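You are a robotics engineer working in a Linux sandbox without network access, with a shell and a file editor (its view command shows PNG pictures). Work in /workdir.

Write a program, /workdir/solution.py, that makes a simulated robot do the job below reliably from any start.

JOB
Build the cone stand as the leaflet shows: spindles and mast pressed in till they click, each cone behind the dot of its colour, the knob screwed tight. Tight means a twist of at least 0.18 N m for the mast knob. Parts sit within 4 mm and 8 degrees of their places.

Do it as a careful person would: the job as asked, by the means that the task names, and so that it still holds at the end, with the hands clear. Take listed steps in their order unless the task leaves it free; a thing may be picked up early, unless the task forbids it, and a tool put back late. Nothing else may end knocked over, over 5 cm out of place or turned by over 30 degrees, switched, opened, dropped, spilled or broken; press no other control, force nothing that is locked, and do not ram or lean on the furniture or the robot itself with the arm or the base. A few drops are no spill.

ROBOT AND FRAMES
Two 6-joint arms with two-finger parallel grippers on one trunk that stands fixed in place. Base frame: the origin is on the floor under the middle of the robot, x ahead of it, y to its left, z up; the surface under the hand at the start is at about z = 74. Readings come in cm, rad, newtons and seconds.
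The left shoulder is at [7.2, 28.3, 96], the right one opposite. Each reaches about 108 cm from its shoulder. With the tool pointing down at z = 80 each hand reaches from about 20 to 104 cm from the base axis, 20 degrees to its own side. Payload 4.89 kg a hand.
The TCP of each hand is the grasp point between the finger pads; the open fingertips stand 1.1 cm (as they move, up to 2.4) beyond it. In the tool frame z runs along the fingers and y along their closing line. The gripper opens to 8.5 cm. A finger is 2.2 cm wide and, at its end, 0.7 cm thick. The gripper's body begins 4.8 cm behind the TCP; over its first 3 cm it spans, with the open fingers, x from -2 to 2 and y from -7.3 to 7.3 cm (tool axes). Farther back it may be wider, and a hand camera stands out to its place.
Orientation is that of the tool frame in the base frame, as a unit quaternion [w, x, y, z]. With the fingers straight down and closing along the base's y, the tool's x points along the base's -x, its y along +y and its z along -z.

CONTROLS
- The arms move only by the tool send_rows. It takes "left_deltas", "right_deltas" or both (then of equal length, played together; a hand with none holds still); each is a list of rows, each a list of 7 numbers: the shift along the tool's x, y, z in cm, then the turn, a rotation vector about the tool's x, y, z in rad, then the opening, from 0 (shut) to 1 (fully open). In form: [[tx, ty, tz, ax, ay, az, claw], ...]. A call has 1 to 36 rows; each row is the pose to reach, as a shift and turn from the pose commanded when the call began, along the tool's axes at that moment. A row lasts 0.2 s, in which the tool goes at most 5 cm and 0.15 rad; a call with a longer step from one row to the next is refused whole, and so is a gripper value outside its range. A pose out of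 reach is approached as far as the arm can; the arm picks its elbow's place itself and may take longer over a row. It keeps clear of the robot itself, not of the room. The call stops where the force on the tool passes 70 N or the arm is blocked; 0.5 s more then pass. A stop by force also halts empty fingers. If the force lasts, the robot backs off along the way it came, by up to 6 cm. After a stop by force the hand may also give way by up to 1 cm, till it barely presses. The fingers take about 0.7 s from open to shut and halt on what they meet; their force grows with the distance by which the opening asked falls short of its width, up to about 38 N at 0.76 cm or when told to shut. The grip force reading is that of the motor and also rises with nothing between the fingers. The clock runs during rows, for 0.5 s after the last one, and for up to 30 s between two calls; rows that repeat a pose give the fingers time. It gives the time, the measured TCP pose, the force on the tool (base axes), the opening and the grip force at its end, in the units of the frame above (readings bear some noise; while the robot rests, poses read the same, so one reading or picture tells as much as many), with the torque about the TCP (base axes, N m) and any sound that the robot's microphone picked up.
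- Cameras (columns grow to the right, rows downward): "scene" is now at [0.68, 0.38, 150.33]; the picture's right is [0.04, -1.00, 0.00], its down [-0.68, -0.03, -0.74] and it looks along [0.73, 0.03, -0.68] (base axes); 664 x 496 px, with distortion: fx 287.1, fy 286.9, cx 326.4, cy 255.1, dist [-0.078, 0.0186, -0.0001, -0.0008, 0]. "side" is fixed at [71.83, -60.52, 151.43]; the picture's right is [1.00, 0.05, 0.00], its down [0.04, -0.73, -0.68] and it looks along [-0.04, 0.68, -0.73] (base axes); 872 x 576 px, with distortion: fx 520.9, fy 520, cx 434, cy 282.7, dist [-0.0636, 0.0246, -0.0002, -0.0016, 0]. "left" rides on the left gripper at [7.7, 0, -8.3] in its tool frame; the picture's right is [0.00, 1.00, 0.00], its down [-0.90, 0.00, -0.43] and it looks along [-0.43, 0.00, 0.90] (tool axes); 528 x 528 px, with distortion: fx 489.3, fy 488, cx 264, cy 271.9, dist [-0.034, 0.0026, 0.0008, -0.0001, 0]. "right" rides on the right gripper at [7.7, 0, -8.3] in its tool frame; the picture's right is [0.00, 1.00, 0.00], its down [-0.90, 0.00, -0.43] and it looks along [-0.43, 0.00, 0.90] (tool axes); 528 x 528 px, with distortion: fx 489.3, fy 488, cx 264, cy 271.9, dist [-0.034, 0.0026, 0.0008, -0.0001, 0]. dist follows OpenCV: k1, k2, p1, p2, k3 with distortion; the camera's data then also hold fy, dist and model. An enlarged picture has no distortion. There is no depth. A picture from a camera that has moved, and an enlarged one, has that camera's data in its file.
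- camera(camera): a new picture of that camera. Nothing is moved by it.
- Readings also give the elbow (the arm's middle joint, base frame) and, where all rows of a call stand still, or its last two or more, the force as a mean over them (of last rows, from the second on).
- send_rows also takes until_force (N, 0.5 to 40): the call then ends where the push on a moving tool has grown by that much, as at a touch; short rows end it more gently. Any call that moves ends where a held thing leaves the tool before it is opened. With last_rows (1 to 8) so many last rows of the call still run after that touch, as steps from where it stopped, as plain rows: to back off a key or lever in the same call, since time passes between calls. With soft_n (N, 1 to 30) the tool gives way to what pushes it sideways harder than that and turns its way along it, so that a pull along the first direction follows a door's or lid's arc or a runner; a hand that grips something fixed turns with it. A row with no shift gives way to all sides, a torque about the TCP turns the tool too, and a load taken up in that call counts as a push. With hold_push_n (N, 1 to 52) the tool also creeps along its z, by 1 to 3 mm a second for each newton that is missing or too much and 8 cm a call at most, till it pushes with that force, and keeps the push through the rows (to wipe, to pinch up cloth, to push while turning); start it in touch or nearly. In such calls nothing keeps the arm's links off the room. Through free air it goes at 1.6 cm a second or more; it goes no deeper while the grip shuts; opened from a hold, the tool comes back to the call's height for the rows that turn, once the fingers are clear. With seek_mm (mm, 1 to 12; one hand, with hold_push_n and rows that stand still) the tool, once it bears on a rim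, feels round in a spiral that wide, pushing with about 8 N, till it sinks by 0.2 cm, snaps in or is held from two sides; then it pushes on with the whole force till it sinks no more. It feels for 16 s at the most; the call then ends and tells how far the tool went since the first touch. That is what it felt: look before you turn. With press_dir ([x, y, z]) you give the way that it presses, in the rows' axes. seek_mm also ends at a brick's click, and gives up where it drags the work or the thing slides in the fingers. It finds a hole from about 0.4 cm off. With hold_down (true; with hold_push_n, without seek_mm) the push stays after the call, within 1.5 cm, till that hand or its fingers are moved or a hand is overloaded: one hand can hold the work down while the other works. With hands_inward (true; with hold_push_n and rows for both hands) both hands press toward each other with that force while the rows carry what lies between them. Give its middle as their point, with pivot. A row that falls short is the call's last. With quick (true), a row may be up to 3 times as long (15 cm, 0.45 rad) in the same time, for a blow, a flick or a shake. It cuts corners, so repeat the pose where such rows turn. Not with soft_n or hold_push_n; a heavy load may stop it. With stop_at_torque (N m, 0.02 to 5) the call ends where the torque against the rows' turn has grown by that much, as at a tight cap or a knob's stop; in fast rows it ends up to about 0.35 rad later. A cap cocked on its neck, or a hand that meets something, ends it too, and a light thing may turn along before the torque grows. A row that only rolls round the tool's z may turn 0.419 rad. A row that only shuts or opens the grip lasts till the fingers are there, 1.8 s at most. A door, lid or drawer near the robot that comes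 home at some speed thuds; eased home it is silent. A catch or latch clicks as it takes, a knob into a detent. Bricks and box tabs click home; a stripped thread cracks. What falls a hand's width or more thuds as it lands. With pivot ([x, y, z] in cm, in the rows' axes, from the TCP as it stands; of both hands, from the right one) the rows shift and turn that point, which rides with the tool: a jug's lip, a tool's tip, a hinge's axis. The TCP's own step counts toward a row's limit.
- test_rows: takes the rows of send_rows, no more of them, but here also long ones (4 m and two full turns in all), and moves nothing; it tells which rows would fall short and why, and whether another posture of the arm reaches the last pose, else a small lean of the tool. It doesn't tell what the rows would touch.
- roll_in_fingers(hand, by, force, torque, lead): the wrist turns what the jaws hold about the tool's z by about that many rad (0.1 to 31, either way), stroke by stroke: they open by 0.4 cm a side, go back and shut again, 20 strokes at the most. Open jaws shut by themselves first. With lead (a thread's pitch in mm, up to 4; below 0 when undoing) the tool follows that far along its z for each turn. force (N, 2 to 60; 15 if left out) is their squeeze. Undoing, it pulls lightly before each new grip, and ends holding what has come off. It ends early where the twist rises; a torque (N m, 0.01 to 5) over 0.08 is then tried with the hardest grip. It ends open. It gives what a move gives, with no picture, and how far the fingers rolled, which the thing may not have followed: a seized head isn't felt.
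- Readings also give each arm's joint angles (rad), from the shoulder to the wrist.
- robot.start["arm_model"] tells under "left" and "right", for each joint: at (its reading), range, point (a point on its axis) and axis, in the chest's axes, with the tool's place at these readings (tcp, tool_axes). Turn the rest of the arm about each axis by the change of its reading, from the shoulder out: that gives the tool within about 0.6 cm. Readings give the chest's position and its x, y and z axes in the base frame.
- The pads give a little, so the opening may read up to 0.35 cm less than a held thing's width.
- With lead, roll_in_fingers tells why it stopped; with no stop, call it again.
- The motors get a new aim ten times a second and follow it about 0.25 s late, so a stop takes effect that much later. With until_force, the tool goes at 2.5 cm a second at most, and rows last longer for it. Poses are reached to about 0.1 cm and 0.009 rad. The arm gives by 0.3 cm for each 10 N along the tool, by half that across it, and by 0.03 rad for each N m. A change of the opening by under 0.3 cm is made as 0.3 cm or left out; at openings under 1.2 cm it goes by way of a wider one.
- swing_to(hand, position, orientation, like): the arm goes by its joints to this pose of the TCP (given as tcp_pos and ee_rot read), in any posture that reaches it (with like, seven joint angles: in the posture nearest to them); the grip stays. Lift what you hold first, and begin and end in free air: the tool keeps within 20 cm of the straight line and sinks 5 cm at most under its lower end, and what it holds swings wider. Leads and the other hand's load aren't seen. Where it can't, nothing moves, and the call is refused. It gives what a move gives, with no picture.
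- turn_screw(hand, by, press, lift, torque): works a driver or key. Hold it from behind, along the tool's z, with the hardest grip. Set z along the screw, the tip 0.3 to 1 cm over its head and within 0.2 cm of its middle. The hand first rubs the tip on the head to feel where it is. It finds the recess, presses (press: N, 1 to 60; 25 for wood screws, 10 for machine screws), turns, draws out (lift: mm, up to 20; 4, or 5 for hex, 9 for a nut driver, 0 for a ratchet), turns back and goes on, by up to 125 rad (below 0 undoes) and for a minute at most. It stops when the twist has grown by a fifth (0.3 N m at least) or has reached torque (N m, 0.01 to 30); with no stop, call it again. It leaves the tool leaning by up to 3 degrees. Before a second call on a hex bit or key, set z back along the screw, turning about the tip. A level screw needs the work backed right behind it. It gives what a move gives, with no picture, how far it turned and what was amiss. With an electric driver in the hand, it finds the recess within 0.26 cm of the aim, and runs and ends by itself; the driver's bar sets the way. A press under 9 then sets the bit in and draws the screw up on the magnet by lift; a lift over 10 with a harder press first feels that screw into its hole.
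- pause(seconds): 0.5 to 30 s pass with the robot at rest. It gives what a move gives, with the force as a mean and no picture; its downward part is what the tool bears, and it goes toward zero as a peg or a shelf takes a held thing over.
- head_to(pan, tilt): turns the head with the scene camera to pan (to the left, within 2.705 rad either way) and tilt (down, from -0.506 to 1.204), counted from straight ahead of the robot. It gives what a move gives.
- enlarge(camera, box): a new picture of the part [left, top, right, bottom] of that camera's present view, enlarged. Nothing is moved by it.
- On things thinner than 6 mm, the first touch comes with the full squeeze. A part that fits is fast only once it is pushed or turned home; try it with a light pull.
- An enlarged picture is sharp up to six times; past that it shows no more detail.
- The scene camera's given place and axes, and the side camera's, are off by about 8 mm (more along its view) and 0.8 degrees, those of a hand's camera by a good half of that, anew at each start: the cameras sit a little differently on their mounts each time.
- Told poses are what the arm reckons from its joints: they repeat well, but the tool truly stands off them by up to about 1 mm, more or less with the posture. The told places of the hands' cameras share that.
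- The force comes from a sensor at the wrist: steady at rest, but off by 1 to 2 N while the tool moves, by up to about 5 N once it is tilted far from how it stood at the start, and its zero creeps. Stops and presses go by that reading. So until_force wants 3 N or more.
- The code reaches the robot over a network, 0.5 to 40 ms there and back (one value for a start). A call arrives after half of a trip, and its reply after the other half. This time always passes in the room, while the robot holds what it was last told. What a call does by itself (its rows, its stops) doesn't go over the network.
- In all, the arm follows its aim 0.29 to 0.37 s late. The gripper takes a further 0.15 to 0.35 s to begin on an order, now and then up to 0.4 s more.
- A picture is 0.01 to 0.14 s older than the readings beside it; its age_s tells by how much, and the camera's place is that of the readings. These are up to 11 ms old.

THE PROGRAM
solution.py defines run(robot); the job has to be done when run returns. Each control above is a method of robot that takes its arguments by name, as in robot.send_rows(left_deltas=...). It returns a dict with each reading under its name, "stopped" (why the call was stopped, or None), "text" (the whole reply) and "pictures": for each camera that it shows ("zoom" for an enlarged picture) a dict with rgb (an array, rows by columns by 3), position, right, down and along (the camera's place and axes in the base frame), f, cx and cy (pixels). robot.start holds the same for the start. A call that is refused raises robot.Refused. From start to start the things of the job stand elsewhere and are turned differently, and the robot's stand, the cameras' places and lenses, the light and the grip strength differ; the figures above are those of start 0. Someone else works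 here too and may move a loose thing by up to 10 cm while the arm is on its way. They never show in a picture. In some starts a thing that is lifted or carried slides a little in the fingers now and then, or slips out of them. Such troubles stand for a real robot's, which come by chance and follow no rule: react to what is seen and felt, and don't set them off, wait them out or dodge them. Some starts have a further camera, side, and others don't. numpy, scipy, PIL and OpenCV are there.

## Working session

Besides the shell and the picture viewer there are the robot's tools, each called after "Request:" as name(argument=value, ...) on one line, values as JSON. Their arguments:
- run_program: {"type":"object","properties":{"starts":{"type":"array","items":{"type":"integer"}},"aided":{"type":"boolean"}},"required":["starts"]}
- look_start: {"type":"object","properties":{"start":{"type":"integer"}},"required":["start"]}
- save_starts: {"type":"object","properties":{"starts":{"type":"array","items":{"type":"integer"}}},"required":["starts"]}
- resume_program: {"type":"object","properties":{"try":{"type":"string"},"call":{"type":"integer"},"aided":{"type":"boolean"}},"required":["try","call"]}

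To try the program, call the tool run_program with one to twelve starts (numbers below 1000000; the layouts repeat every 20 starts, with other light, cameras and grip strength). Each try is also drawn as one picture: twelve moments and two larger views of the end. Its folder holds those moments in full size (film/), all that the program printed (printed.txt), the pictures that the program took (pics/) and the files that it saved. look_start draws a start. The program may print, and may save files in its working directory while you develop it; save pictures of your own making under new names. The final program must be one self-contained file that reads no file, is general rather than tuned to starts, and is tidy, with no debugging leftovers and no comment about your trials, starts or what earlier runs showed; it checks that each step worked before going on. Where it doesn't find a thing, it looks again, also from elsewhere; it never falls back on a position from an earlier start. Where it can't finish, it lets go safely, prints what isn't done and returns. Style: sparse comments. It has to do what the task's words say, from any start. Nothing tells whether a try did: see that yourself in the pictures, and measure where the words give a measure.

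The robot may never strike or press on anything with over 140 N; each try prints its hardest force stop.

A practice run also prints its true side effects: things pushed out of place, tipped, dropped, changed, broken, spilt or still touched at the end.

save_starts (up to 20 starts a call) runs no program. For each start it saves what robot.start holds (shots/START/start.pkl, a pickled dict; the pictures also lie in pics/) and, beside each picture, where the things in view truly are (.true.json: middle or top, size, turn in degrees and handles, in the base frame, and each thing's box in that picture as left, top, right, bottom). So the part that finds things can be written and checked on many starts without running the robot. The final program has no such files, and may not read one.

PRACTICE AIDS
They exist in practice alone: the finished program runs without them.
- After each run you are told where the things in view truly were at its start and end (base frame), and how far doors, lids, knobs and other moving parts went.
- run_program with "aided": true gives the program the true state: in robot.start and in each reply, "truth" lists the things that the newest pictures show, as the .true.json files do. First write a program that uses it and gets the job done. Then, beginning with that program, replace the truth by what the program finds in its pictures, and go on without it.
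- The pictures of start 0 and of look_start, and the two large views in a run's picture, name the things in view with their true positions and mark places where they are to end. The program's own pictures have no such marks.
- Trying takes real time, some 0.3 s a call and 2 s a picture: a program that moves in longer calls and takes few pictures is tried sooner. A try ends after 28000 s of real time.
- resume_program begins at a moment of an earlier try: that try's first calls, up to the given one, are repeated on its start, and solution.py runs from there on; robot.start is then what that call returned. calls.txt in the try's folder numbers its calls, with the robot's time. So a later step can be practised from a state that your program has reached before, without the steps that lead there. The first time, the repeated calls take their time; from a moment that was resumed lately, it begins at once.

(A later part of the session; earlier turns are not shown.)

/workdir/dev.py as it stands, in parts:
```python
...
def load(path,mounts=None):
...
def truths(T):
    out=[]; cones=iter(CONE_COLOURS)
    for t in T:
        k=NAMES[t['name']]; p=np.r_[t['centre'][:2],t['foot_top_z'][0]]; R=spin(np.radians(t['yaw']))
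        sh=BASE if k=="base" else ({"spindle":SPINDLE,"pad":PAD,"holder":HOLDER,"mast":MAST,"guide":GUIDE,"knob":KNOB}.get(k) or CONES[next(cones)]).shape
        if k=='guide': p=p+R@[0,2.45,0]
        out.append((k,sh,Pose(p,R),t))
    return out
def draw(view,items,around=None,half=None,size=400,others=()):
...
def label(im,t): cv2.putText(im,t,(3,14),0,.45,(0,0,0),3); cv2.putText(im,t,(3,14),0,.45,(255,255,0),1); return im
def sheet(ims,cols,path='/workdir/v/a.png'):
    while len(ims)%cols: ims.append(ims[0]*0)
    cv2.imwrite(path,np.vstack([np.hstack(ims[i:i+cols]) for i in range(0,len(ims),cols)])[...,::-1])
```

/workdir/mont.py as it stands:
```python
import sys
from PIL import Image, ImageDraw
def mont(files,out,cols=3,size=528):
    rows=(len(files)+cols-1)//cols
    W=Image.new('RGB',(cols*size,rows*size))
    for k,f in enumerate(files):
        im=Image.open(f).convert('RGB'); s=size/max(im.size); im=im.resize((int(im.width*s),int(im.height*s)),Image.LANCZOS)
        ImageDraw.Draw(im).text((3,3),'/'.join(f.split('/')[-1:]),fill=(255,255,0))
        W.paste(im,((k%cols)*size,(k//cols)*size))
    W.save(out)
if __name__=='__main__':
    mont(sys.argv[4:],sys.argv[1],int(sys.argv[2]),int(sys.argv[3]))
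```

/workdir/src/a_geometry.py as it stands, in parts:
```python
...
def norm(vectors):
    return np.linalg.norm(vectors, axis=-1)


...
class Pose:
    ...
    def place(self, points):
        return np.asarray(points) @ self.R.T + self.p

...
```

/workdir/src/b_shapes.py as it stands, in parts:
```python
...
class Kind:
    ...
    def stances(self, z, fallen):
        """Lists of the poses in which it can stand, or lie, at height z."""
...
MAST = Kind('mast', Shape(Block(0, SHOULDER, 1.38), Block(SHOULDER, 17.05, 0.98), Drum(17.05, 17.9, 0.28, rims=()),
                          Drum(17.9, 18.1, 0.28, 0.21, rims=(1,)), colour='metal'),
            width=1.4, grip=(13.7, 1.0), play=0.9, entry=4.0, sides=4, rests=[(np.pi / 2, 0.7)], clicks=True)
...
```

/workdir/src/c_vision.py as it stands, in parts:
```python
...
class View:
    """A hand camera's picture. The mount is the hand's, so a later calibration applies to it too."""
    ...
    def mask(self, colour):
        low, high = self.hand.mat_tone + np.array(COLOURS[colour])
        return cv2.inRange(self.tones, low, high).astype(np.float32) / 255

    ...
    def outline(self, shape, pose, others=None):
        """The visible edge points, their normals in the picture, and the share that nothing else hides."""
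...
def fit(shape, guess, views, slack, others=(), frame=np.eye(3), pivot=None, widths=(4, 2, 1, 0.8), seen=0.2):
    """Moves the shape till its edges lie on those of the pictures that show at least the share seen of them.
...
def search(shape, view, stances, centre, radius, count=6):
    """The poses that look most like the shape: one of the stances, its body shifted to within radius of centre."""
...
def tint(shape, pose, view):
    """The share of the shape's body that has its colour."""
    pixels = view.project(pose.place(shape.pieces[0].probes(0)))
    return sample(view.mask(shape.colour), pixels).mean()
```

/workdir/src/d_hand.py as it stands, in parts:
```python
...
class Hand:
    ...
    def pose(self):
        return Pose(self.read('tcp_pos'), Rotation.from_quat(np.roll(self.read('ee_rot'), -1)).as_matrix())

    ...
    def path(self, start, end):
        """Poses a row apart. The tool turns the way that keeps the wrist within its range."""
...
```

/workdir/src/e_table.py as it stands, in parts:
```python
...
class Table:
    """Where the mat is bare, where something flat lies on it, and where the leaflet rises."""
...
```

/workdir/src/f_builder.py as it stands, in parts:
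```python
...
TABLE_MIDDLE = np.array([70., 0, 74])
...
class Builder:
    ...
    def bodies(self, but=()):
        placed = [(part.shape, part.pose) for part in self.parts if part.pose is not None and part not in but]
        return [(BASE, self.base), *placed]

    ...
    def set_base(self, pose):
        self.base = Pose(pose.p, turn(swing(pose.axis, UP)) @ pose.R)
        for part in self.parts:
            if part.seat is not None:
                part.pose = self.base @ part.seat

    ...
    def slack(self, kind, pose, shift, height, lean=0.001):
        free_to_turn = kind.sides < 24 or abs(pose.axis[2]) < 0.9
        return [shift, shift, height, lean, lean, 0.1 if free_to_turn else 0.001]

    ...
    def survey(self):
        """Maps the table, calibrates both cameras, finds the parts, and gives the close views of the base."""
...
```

View /workdir/runs/014_start7/film.png

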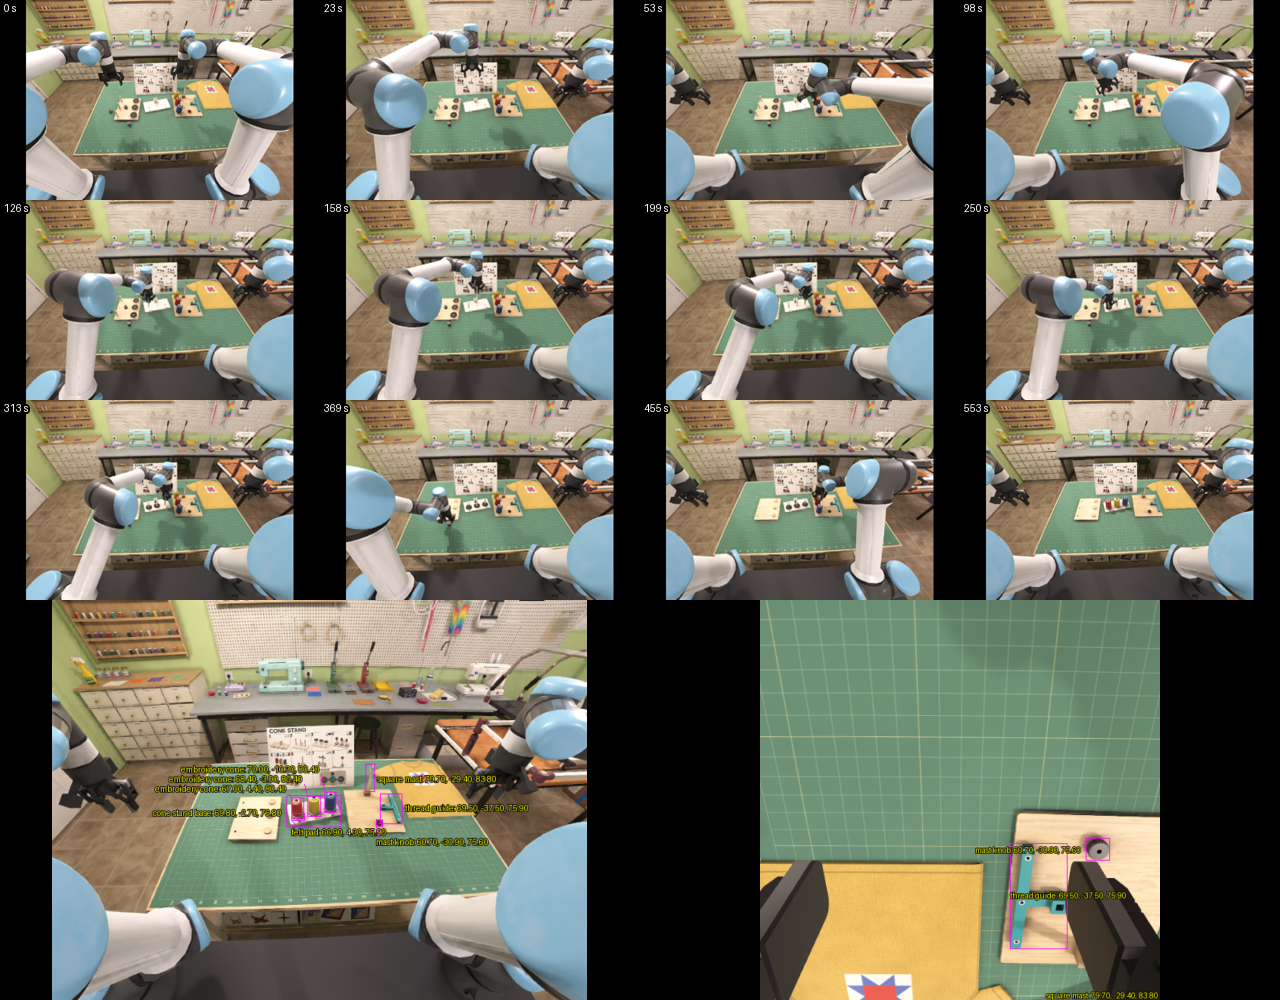

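```bash
cd /workdir && grep -v '  mv\|  cam' runs/014_start16/log.txt | cut -c1-200 | sed -n '1,16p;47,90p'; sed -n '/^110 /,/^138 /p' runs/014_start7/log.txt | grep mv | cut -c1-260; python3 mont.py v/a.png 3 500 $(ls runs/014_start7/pics/*.png | sed -n '5,10p')
```

```text
 16  24.4 find_base (True, '[65.56  0.   73.75] ax[-0.  0.  1.] yaw-81') (1.8s)
 26  42.7 calibrate ('left', 5, array([ 0.04,  0.39, -0.24]), '[65.39  0.37 73.97] ax[-0. -0.  1.] yaw-81') (2.7s)
 38  68.4 calibrate ('right', 5, array([ 0.05,  0.52, -0.91]), '[65.3   0.39 74.01] ax[-0.  0.  1.] yaw-81') (2.9s)
 38  68.4 find ('red cone', ['[ 61.04 -18.83  74.88] ax[ 0. -0.  1.] yaw0']) (0.3s)
 38  68.4 find ('yellow cone', ['[ 69.87 -18.97  74.85] ax[-0. -0.  1.] yaw-0']) (0.4s)
 38  68.4 find ('blue cone', ['[ 52.21 -18.67  74.95] ax[-0. -0.  1.] yaw-0']) (0.1s)
 38  68.4 find ('mast', ['None']) (75.5s)
 38  68.4 find ('felt pad', ['[63.37 20.03 76.56] ax[0. 0. 1.] yaw-0', '[71.84 19.18 76.56] ax[0. 0. 1.] yaw-0', '[54.9  20.85 76.59] ax[0. 0. 1.] yaw-0']) (0.9s)
 38  68.4 find ('spindle', ['[64.8  33.75 74.52] ax[ 0. -0.  1.] yaw0', '[73.25 32.9  74.57] ax[-0.  0.  1.] yaw-0', '[56.   34.49 75.29] ax[ 0. -0.  1.] yaw0']) (1.7s)
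 38  68.4 find ('cone holder', ['[64.18 27.96 75.83] ax[0. 0. 1.] yaw0', '[79.85 29.88 75.55] ax[ 0.91 -0.4  -0.1 ] yaw156', 'None']) (23.2s)
 38  68.4 find ('thread guide', ['[ 60.77 -32.11  74.83] ax[0. 0. 1.] yaw-1']) (3.0s)
 38  68.4 find ('knob', ['[ 51.98 -27.93  74.39] ax[0. 0. 1.] yaw0']) (0.2s)
 38  68.4 survey ok (113.7s)
 38  68.4 plan ('spindle', ('left', '[64.8  33.75 82.63] ax[-0.  0. -1.] yaw-180')) (0.3s)
 42 107.4 examine spindle [64.79 33.74 74.55] ax[0. 0. 1.] yaw0 m[0.58 0.58] w[0.55 0.56] tint1.00 (0.1s)
 45 111.5 examine spindle [64.82 33.76 74.48] ax[0. 0. 1.] yaw-0 m[0.48 0.49] w[0.44 0.45] tint1.00 (0.0s)
110 217.7 sits True m[0.53] w[0.4] off[ 0.02 -0.    0.09] (0.1s)
110 217.7 put_in ok (1.2s)
110 217.7 step ==== DONE spindle (1.2s)
110 217.7 plan ('felt pad', None) (0.3s)
110 217.7 plan ('felt pad', ('left', '[63.37 20.03 78.41] ax[-0. -0. -1.] yaw-150')) (0.2s)
112 221.4 examine felt pad [63.35 19.99 76.57] ax[0. 0. 1.] yaw30 m[0.62 0.61] w[0.57 0.57] tint1.00 (0.1s)
115 226.9 examine felt pad [63.35 20.01 76.55] ax[0. 0. 1.] yaw30 m[0.57 0.57] w[0.51 0.53] tint1.00 (0.1s)
120 234.8 take hold [0.06 0.   1.93] ax[ 0.  0. -1.] yaw180 (0.3s)
124 241.0 check_hold hold [-0.47  0.02  2.67] ax[ 0.12  0.   -0.99] yaw-180 tight0.27 slid0.47 (0.1s)
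124 241.0 carry ok (0.2s)
128 247.8 move_aside ok (0.8s)
128 247.8 put_in ok (1.2s)
128 247.8 plan ('felt pad', None) (0.4s)
128 247.8 plan ('felt pad', ('left', '[71.84 19.18 78.4 ] ax[-0. -0. -1.] yaw165')) (0.3s)
131 253.2 examine felt pad [71.87 19.19 76.52] ax[0. 0. 1.] yaw-15 m[0.62 0.62] w[0.57 0.57] tint1.00 (0.1s)
134 258.6 examine felt pad [71.86 19.19 76.52] ax[0. 0. 1.] yaw-15 m[0.57 0.57] w[0.52 0.52] tint1.00 (0.1s)
139 266.1 take hold [-0.06  0.    1.81] ax[-0.  0. -1.] yaw180 (0.3s)
143 272.3 check_hold hold [-0.07  0.03  1.81] ax[-0. -0. -1.] yaw-180 tight0.34 slid0.37 (0.1s)
143 272.3 carry ok (0.3s)
147 278.7 move_aside ok (0.9s)
147 278.7 put_in ok (1.3s)
147 278.7 plan ('felt pad', None) (0.3s)
147 278.7 plan ('felt pad', ('left', '[48.05 10.97 76.1 ] ax[-0.  0. -1.] yaw-165')) (0.2s)
150 282.3 examine felt pad [48.06 10.96 73.92] ax[ 0. -0.  1.] yaw15 m[0.48 0.51] w[0.42 0.43] tint1.00 (0.1s)
153 288.8 examine felt pad [48.05 10.98 73.95] ax[ 0. -0.  1.] yaw15 m[0.46 0.47] w[0.39 0.4 ] tint1.00 (0.1s)
158 296.3 take hold [-0.06  0.    2.25] ax[-0.  0. -1.] yaw180 (0.3s)
162 303.1 check_hold hold [-0.09  0.05  2.26] ax[-0. -0. -1.] yaw-180 tight0.38 slid0.44 (0.2s)
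162 303.1 carry ok (0.3s)
166 310.3 move_aside ok (0.9s)
166 310.3 put_in ok (1.2s)
166 310.3 plan ('felt pad', None) (0.4s)
166 310.3 plan ('felt pad', ('left', '[54.9  20.85 78.44] ax[-0. -0. -1.] yaw165')) (0.2s)
169 315.3 examine felt pad [54.96 20.87 76.49] ax[0. 0. 1.] yaw-15 m[0.61 0.63] w[0.57 0.61] tint1.00 (0.1s)
172 320.7 examine felt pad [54.94 20.9  76.5 ] ax[0. 0. 1.] yaw-15 m[0.51 0.52] w[0.46 0.46] tint1.00 (0.1s)
177 329.1 !! take Trouble the felt pad is not between the fingers
179 332.1 recover ok (0.0s)
179 332.1 plan ('felt pad', None) (0.4s)
179 332.1 plan ('felt pad', ('left', '[54.94 20.9  78.34] ax[-0. -0. -1.] yaw-150')) (0.3s)
181 335.2 examine felt pad [54.91 20.88 76.52] ax[0. 0. 1.] yaw30 m[0.64 0.64] w[0.58 0.58] tint1.00 (0.1s)
184 340.6 examine felt pad [54.89 20.89 76.54] ax[0. 0. 1.] yaw30 m[0.6 0.6] w[0.54 0.54] tint1.00 (0.0s)
187 345.4 take hold [-0.02 -0.    1.85] ax[-0.  0. -1.] yaw180 (0.3s)
191 350.9 check_hold hold [-0.05  0.03  1.85] ax[-0.  0. -1.] yaw180 tight0.35 slid0.38 (0.2s)
191 350.9 carry ok (0.3s)
195 357.3 move_aside ok (0.9s)
111 213.2   mv l 10 [17.53 20.75  0.3  -0.01  0.01 -0.58  0.84] -> [66.7  16.6  87.55] F [ 0.  -1.  -0.6] Tz -0.02 w 7.16
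113 214.6   mv l 3 [ 0.01 -0.02  0.   -0.    0.    0.01  0.84] -> [66.71 16.59 87.54] F [ 0.  -0.6 -0.6] Tz -0.01 w 7.16
114 218.4   mv l 5 [0.   0.02 7.54 0.   0.   0.   0.84] until_force=7 -> [66.73 16.58 79.94] F [ 0.2 -0.3  0.1] Tz 0.0 w 7.16
116 219.8   mv l 3 [ 0.02 -0.    0.   -0.    0.   -0.    0.84] -> [66.73 16.58 79.95] F [ 0.  -0.4  0.2] Tz 0.0 w 7.16
117 221.8   mv l 6 [0.   0.   1.5  0.   0.   0.   0.84] until_force=5 -> [66.67 16.64 78.48] F [ 0.3 -0.3  0. ] Tz 0.02 w 7.16
118 223.4   mv l 1 [0.   0.   0.   0.   0.   0.   0.62] -> [66.67 16.64 78.51] F [-0.1 -0.1  1.2] Tz 0.01 w 5.32
119 225.0   mv l 5 [-0.   -0.02 -9.03 -0.    0.    0.    0.62] -> [66.67 16.52 87.53] F [ 0.3 -0.3 -0.6] Tz -0.03 w 5.32
120 227.1   mv l 7 [ -0.24 -12.13   0.01  -0.     0.     0.58   0.62] -> [66.9   4.46 87.42] F [ 0.2 -0.2 -0.4] Tz 0.0 w 5.29
121 228.3   mv l 3 [-0.01 -0.08  0.85 -0.   -0.    0.    0.62] -> [66.89  4.37 86.56] F [-0.1 -0.6 -0.3] Tz -0.01 w 5.32
123 229.8   mv l 3 [ 0.23 -0.01  0.93  0.    0.08 -0.    0.62] -> [66.68  4.56 85.69] F [-0.1 -0.9 -0.2] Tz 0.0 w 5.29
124 231.1   mv l 3 [-0.05 -0.06  0.06  0.    0.    0.    0.62] -> [66.69  4.44 85.59] F [-0.5 -1.  -0.4] Tz -0.02 w 5.32
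125 232.3   mv l 3 [ 0.03  0.03 -0.03  0.    0.    0.    0.62] -> [66.69  4.44 85.59] F [-0.2 -0.6 -0.5] Tz -0.02 w 5.29
126 234.5   mv l 9 [-0.09 -0.    1.16  0.    0.    0.    0.62] until_force=5 -> [66.72  4.46 84.53] F [-0.8 -0.7  0.3] Tz -0.03 w 5.29 stopped in row 9 (left hand): the held thing left the tool; the commanded pose is now the measured one
127 235.8   mv l 9 [-0.51 -0.    6.58  0.    0.    0.    0.62] until_force=5 -> [66.73  4.46 83.78] F [-0.8 -0.1 -0.6] Tz -0.02 w 5.29 stopped in row 2 (left hand): the force on the tool changed by as much as was asked; the commanded pose now lies on the row's
128 237.2   mv l 1 [0.   0.   0.   0.   0.   0.   0.84] -> [66.73  4.46 83.78] F [-0.4 -0.8 -0.6] Tz -0.02 w 7.07
129 238.7   mv l 4 [ 0.29 -0.   -3.65 -0.   -0.   -0.    0.84] -> [66.7   4.47 87.47] F [-0.2 -0.2 -0.7] Tz -0.02 w 7.07
131 240.5   mv l 1 [0.   0.   0.   0.   0.   0.   0.26] -> [66.7   4.47 87.46] F [-0.4 -0.1 -0.9] Tz -0.01 w 2.16
132 241.7   mv l 3 [-0.43 -0.02 -0.03 -0.   -0.   -0.    0.26] -> [67.02  4.15 87.48] F [-0.3  0.1 -0.3] Tz 0.01 w 2.16
133 242.9   mv l 3 [0.01 0.08 0.02 0.   0.   0.   0.26] -> [67.13  4.26 87.49] F [-0.5 -0.4 -0.1] Tz -0.02 w 2.16
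134 244.1   mv l 3 [ 0.04 -0.07  0.03  0.    0.    0.    0.26] -> [67.02  4.26 87.37] F [-0.5 -0.5 -0.1] Tz -0.01 w 2.16
135 249.5   mv l 12 [-0.7   0.    8.84  0.    0.    0.    0.26] until_force=8 -> [67.05  4.23 78.6 ] F [-0.3 -0.8  1.6] Tz -0.03 w 2.16
136 250.9   mv l 4 [ 0.51  0.   -6.61  0.   -0.   -0.    0.26] -> [67.    4.23 85.15] F [-0.5 -0.3 -0.7] Tz -0.02 w 2.16
137 252.5   mv l 1 [0.   0.   0.   0.   0.   0.   0.84] -> [67.    4.23 85.15] F [-0.5 -0.5 -0.4] Tz -0.04 w 7.13
```

View /workdir/v/a.png

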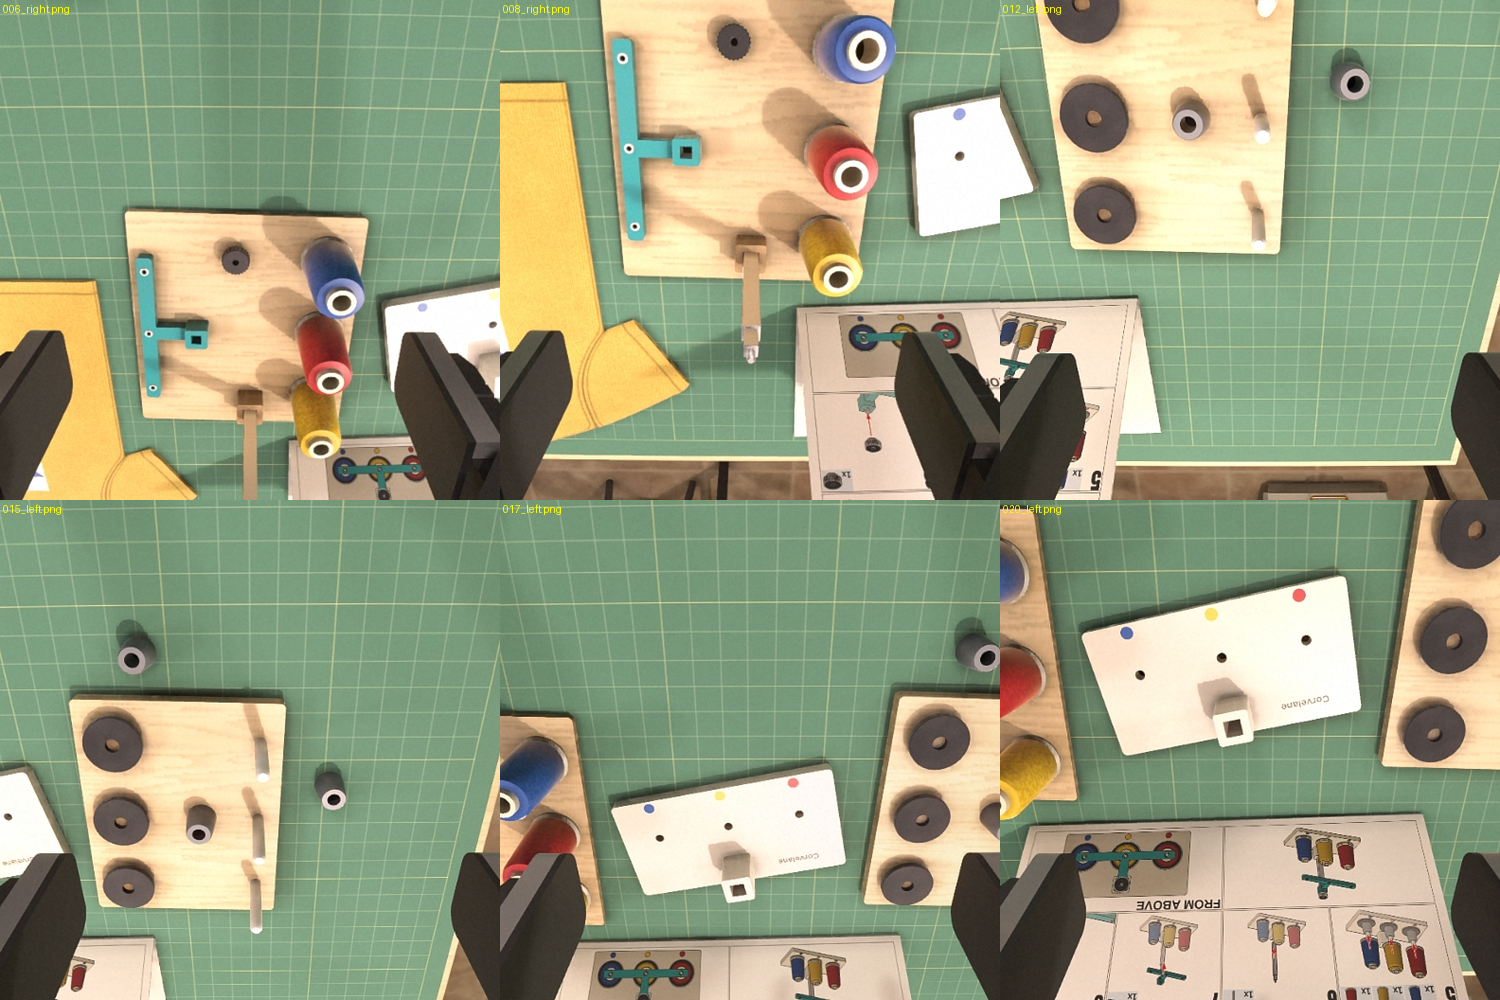

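```bash
cd /workdir && cat >> dev.py <<'E'
import os,copy
def record(run):
    start,rec=pickle.load(open(run+'/rec.pkl','rb'))[:2]
    files=sorted(f for f in glob.glob(run+'/pics/*.png') if not os.path.basename(f).startswith('000')); k=0
    for e in rec:
        if e[0]=='camera':
            for c,p in e[2]['pictures'].items(): p['rgb']=cv2.imread(files[k])[...,::-1].copy(); p['file']=files[k]
            k+=1
    return start,rec
class Replay:
    class Refused(Exception): pass
    def __init__(s,run): s.start,s.rec=record(run); s.i=0
    def __getattr__(s,name):
        def call(**k):
            e=s.rec[s.i]; s.i+=1; assert e[0]==name,(s.i,e[0],name); return e[2]
        return call
def runviews(run):
    """views of a run by call number, the builder after calibration (parts not found), truth at the start"""
    start,rec=record(run); r=Replay(run); b=Builder(r); b.find=lambda *a,**k:None; cache=run+'/cal.pkl'
    H={h.side:h for h in b.hands}; V={}
    if os.path.exists(cache): m=pickle.load(open(cache,'rb'))
    else:
        b.survey(); del b.find
        m={k:(h.mount.p,h.mount.R,h.mat_tone) for k,h in H.items()}; m['base']=b.base.p,b.base.R; m['n']=r.i; pickle.dump(m,open(cache,'wb'))
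    b=Builder(r); H={h.side:h for h in b.hands}
    for k,h in H.items(): h.mount=Pose(*m[k][:2]); h.mat_tone=m[k][2]
    b.set_base(Pose(*m['base']))
    class Lazy(dict):
        def __getitem__(s,i):
            v=dict.__getitem__(s,i)
            if not isinstance(v,View):
                h,reply,p=v; old=h.reply; h.reply=reply; v=View(h,p); v.raw=p['rgb']; h.reply=old; s[i]=v
            return v
    V=Lazy()
    for i,e in enumerate(rec):
        if e[0]=='camera':
            c=e[1]['camera']; V[i+1]=(H[c],H[c].reply,e[2]['pictures'][c])
        else:
            side='left' if 'left_deltas' in e[1] or e[1].get('hand')=='left' else 'right'; H[side].reply=e[2]
    sv=[V[i] for i in V if i<=m['n']]; b.views,b.close=sv[:-10],sv[-10:]; b.table=Table(sv,b.base)
    lay=int(run.split('start')[1].strip('/'))%20
    T={}
    for f in glob.glob(f'/workdir/shots/{lay}/pics/*.true.json'):
        j=json.load(open(f)); j=j['things'] if isinstance(j,dict) else j
        if len(j)>len(T): T=j
    return b,V,truths(T)
E
ls shots/7 shots/7/pics; head -c 600 shots/7/pics/*scene.true.json; cat > t_mast.py <<'E'
from dev import *
ims=[]
for run in sys.argv[1:]:
    b,V,T=runviews(run); k,sh,po,t=[x for x in T if x[0]=='mast'][0]; print(t)
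    for i,v in enumerate(b.views+b.close):
        if v.outline(sh,po,[])[2]>.5:
            f=fit(sh,po,[v],b.slack(MAST,po,.7,1),b.bodies(),seen=.4)
            ps=search(sh,v,MAST.stances(74.6,False)[0],TABLE_MIDDLE,60)
            print(i,'%.2f %.2f tint %.2f'%(f.match,f.worst,tint(sh,f.pose,v)),f.pose.p-po.p,[round(norm(p.p-po.p),1) for p in ps])
            ims.append(label(draw(v,[(sh,f.pose)],po.place(sh.middle),8,370),str(i)))
            r=v.raw; v.raw=np.uint8(np.dstack([v.mask('metal')]*3)*255); ims.append(draw(v,[],po.place(sh.middle),8,370)); v.raw=r
sheet(ims[:12],4)
E
python3 t_mast.py runs/014_start7 runs/014_start16
```

```text
shots/7:
pics
start.pkl

shots/7/pics:
000_left.json
000_left.png
000_left.true.json
000_right.json
000_right.png
000_right.true.json
000_scene.json
000_scene.png
000_scene.true.json
000_side.json
000_side.png
000_side.true.json
{"time_s": 0.0, "things": [{"name": "cone stand base", "centre": [69.8, -2.7, 76.8], "size": [23.0, 12.0, 5.6], "yaw": -78.0, "tilt": 0, "foot_top_z": [74.0, 79.6], "box": [291, 242, 358, 281]}, {"name": "felt pad", "centre": [58.3, 16.9, 76.8], "size": [5.6, 5.6, 0.6], "yaw": -92.0, "tilt": 0, "foot_top_z": [76.5, 77.1], "box": [259, 278, 276, 292]}, {"name": "cone holder", "centre": [64.2, 37.8, 75.5], "size": [3.1, 3.1, 3.1], "yaw": 90.0, "tilt": 0, "foot_top_z": [74.0, 77.1], "box": [205, 270, 216, 282]}, {"name": "felt pad", "centre": [66.8, 16.6, 76.8], "size": [5.6, 5.6, 0.6], "yaw": -9{'name': 'square mast', 'centre': [79.7, -29.4, 83.8], 'size': [1.4, 1.4, 18.1], 'yaw': -92.0, 'tilt': 0, 'foot_top_z': [74.8, 92.9], 'box': [221, 173, 250, 242]}
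1 0.54 0.41 tint 1.00 [ 0.625 -0.016 -0.634] [np.float64(32.0), np.float64(27.8), np.float64(29.4), np.float64(33.3), np.float64(30.5), np.float64(27.9)]
{'name': 'square mast', 'centre': [70.9, -26.4, 83.8], 'size': [1.4, 1.4, 18.1], 'yaw': -91.0, 'tilt': 0, 'foot_top_z': [74.8, 92.9], 'box': [181, 365, 223, 444]}
0 0.39 0.23 tint 1.00 [-0.203  0.12   0.26 ] [np.float64(21.3), np.float64(17.5), np.float64(26.1), np.float64(22.9), np.float64(26.8), np.float64(21.5)]
1 0.42 0.38 tint 1.00 [ 0.099  0.127 -0.176] [np.float64(39.0), np.float64(32.4), np.float64(33.8), np.float64(37.7), np.float64(31.3), np.float64(43.3)]
```

View /workdir/v/a.png

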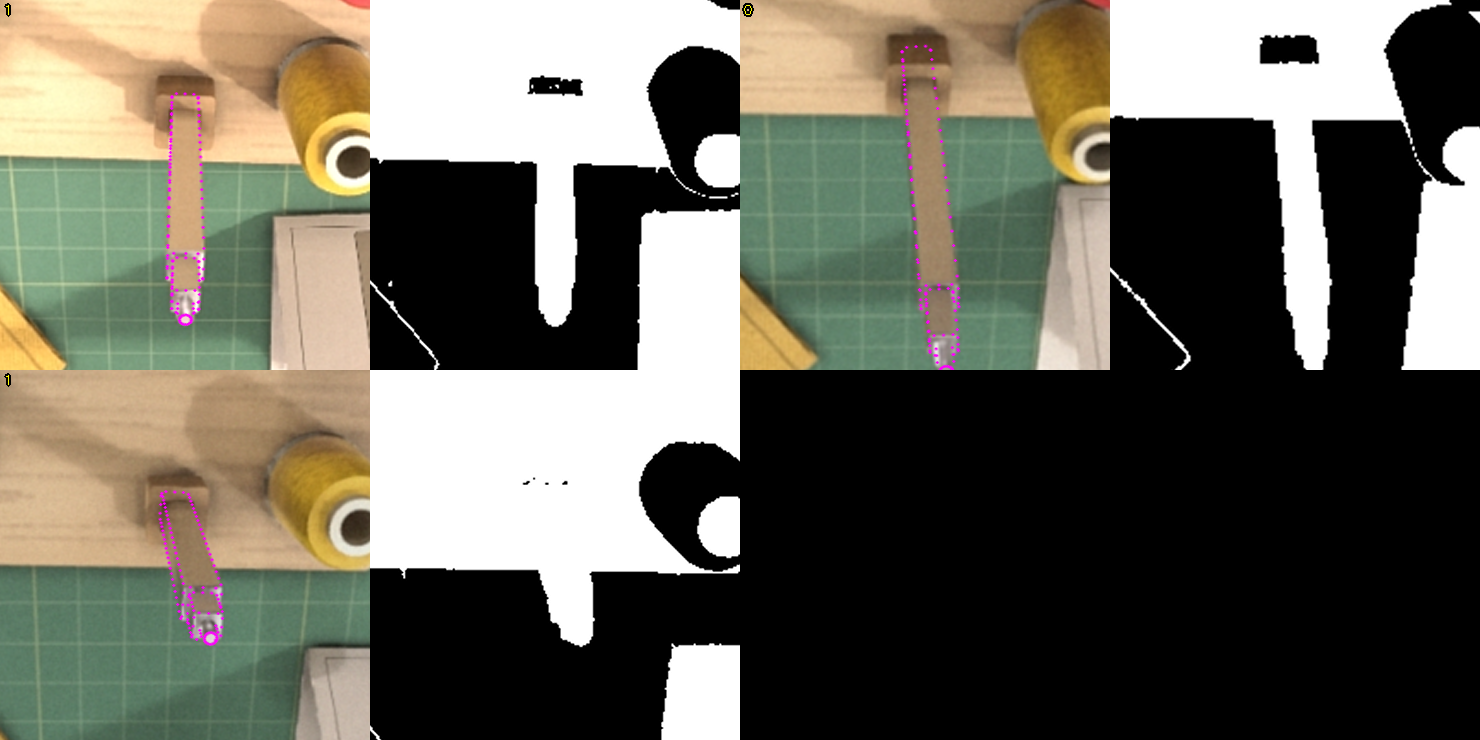

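```bash
cd /workdir && cat > t_mast2.py <<'E'
from dev import *
ims=[]
for run in sys.argv[1:]:
    b,V,T=runviews(run); k,sh,po,t=[x for x in T if x[0]=='mast'][0]
    v=b.views[1]; t0=time.time()
    ps=search(sh,v,MAST.stances(74.6,False)[0],TABLE_MIDDLE,60,60)
    print([float(round(norm(p.p-po.p),1)) for p in ps],time.time()-t0)
    print([float(round(norm(p.p-po.p),1)) for p in search(sh,v,MAST.stances(74.6,False)[0],po.p,4,60)])
    ims.append(draw(v,[(sh,p) for p in ps[:8]],size=700))
sheet(ims,2)
E
python3 t_mast2.py runs/014_start7 runs/014_start16
```

```text
[32.0, 27.8, 29.4, 33.3, 30.5, 27.9, 32.2, 22.6, 32.1, 26.4, 26.3, 30.7, 34.4, 42.5, 22.1, 34.9, 28.5, 41.4, 31.6, 32.9, 22.5, 31.0, 27.9, 29.4, 24.1, 25.6, 22.9, 34.7, 22.4, 30.5, 26.3, 31.7, 26.3, 34.6, 23.1, 1.5, 35.9, 27.9, 32.6, 26.7, 21.9, 29.0, 24.6, 28.2, 32.7, 26.1, 27.8, 23.3, 0.3, 21.9, 33.0, 25.9, 17.5, 24.4, 28.5, 16.9, 24.4, 23.1, 22.0, 39.9] 2.223149061203003
[0.4, 2.1, 3.6, 1.3, 7.3, 4.4, 2.1, 7.0, 7.3, 4.7]
[39.0, 32.4, 33.8, 37.7, 31.3, 43.3, 26.7, 40.0, 30.9, 38.4, 33.5, 32.6, 34.0, 38.8, 29.5, 13.9, 37.2, 34.8, 28.6, 34.3, 40.4, 38.5, 38.1, 44.7, 34.8, 43.8, 37.0, 14.1, 51.5, 34.9, 44.5, 29.5, 38.2, 43.1, 29.6, 41.6, 42.8, 31.5, 46.6, 36.6, 32.6, 35.9, 25.1, 29.8, 39.8, 37.2, 36.9, 26.1, 31.7, 32.9, 37.2, 0.3, 36.6, 37.1, 18.5, 41.9, 41.9, 39.8, 13.6, 30.1] 2.0231573581695557
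[0.2, 0.3, 0.3, 2.4, 6.9, 2.4]
```

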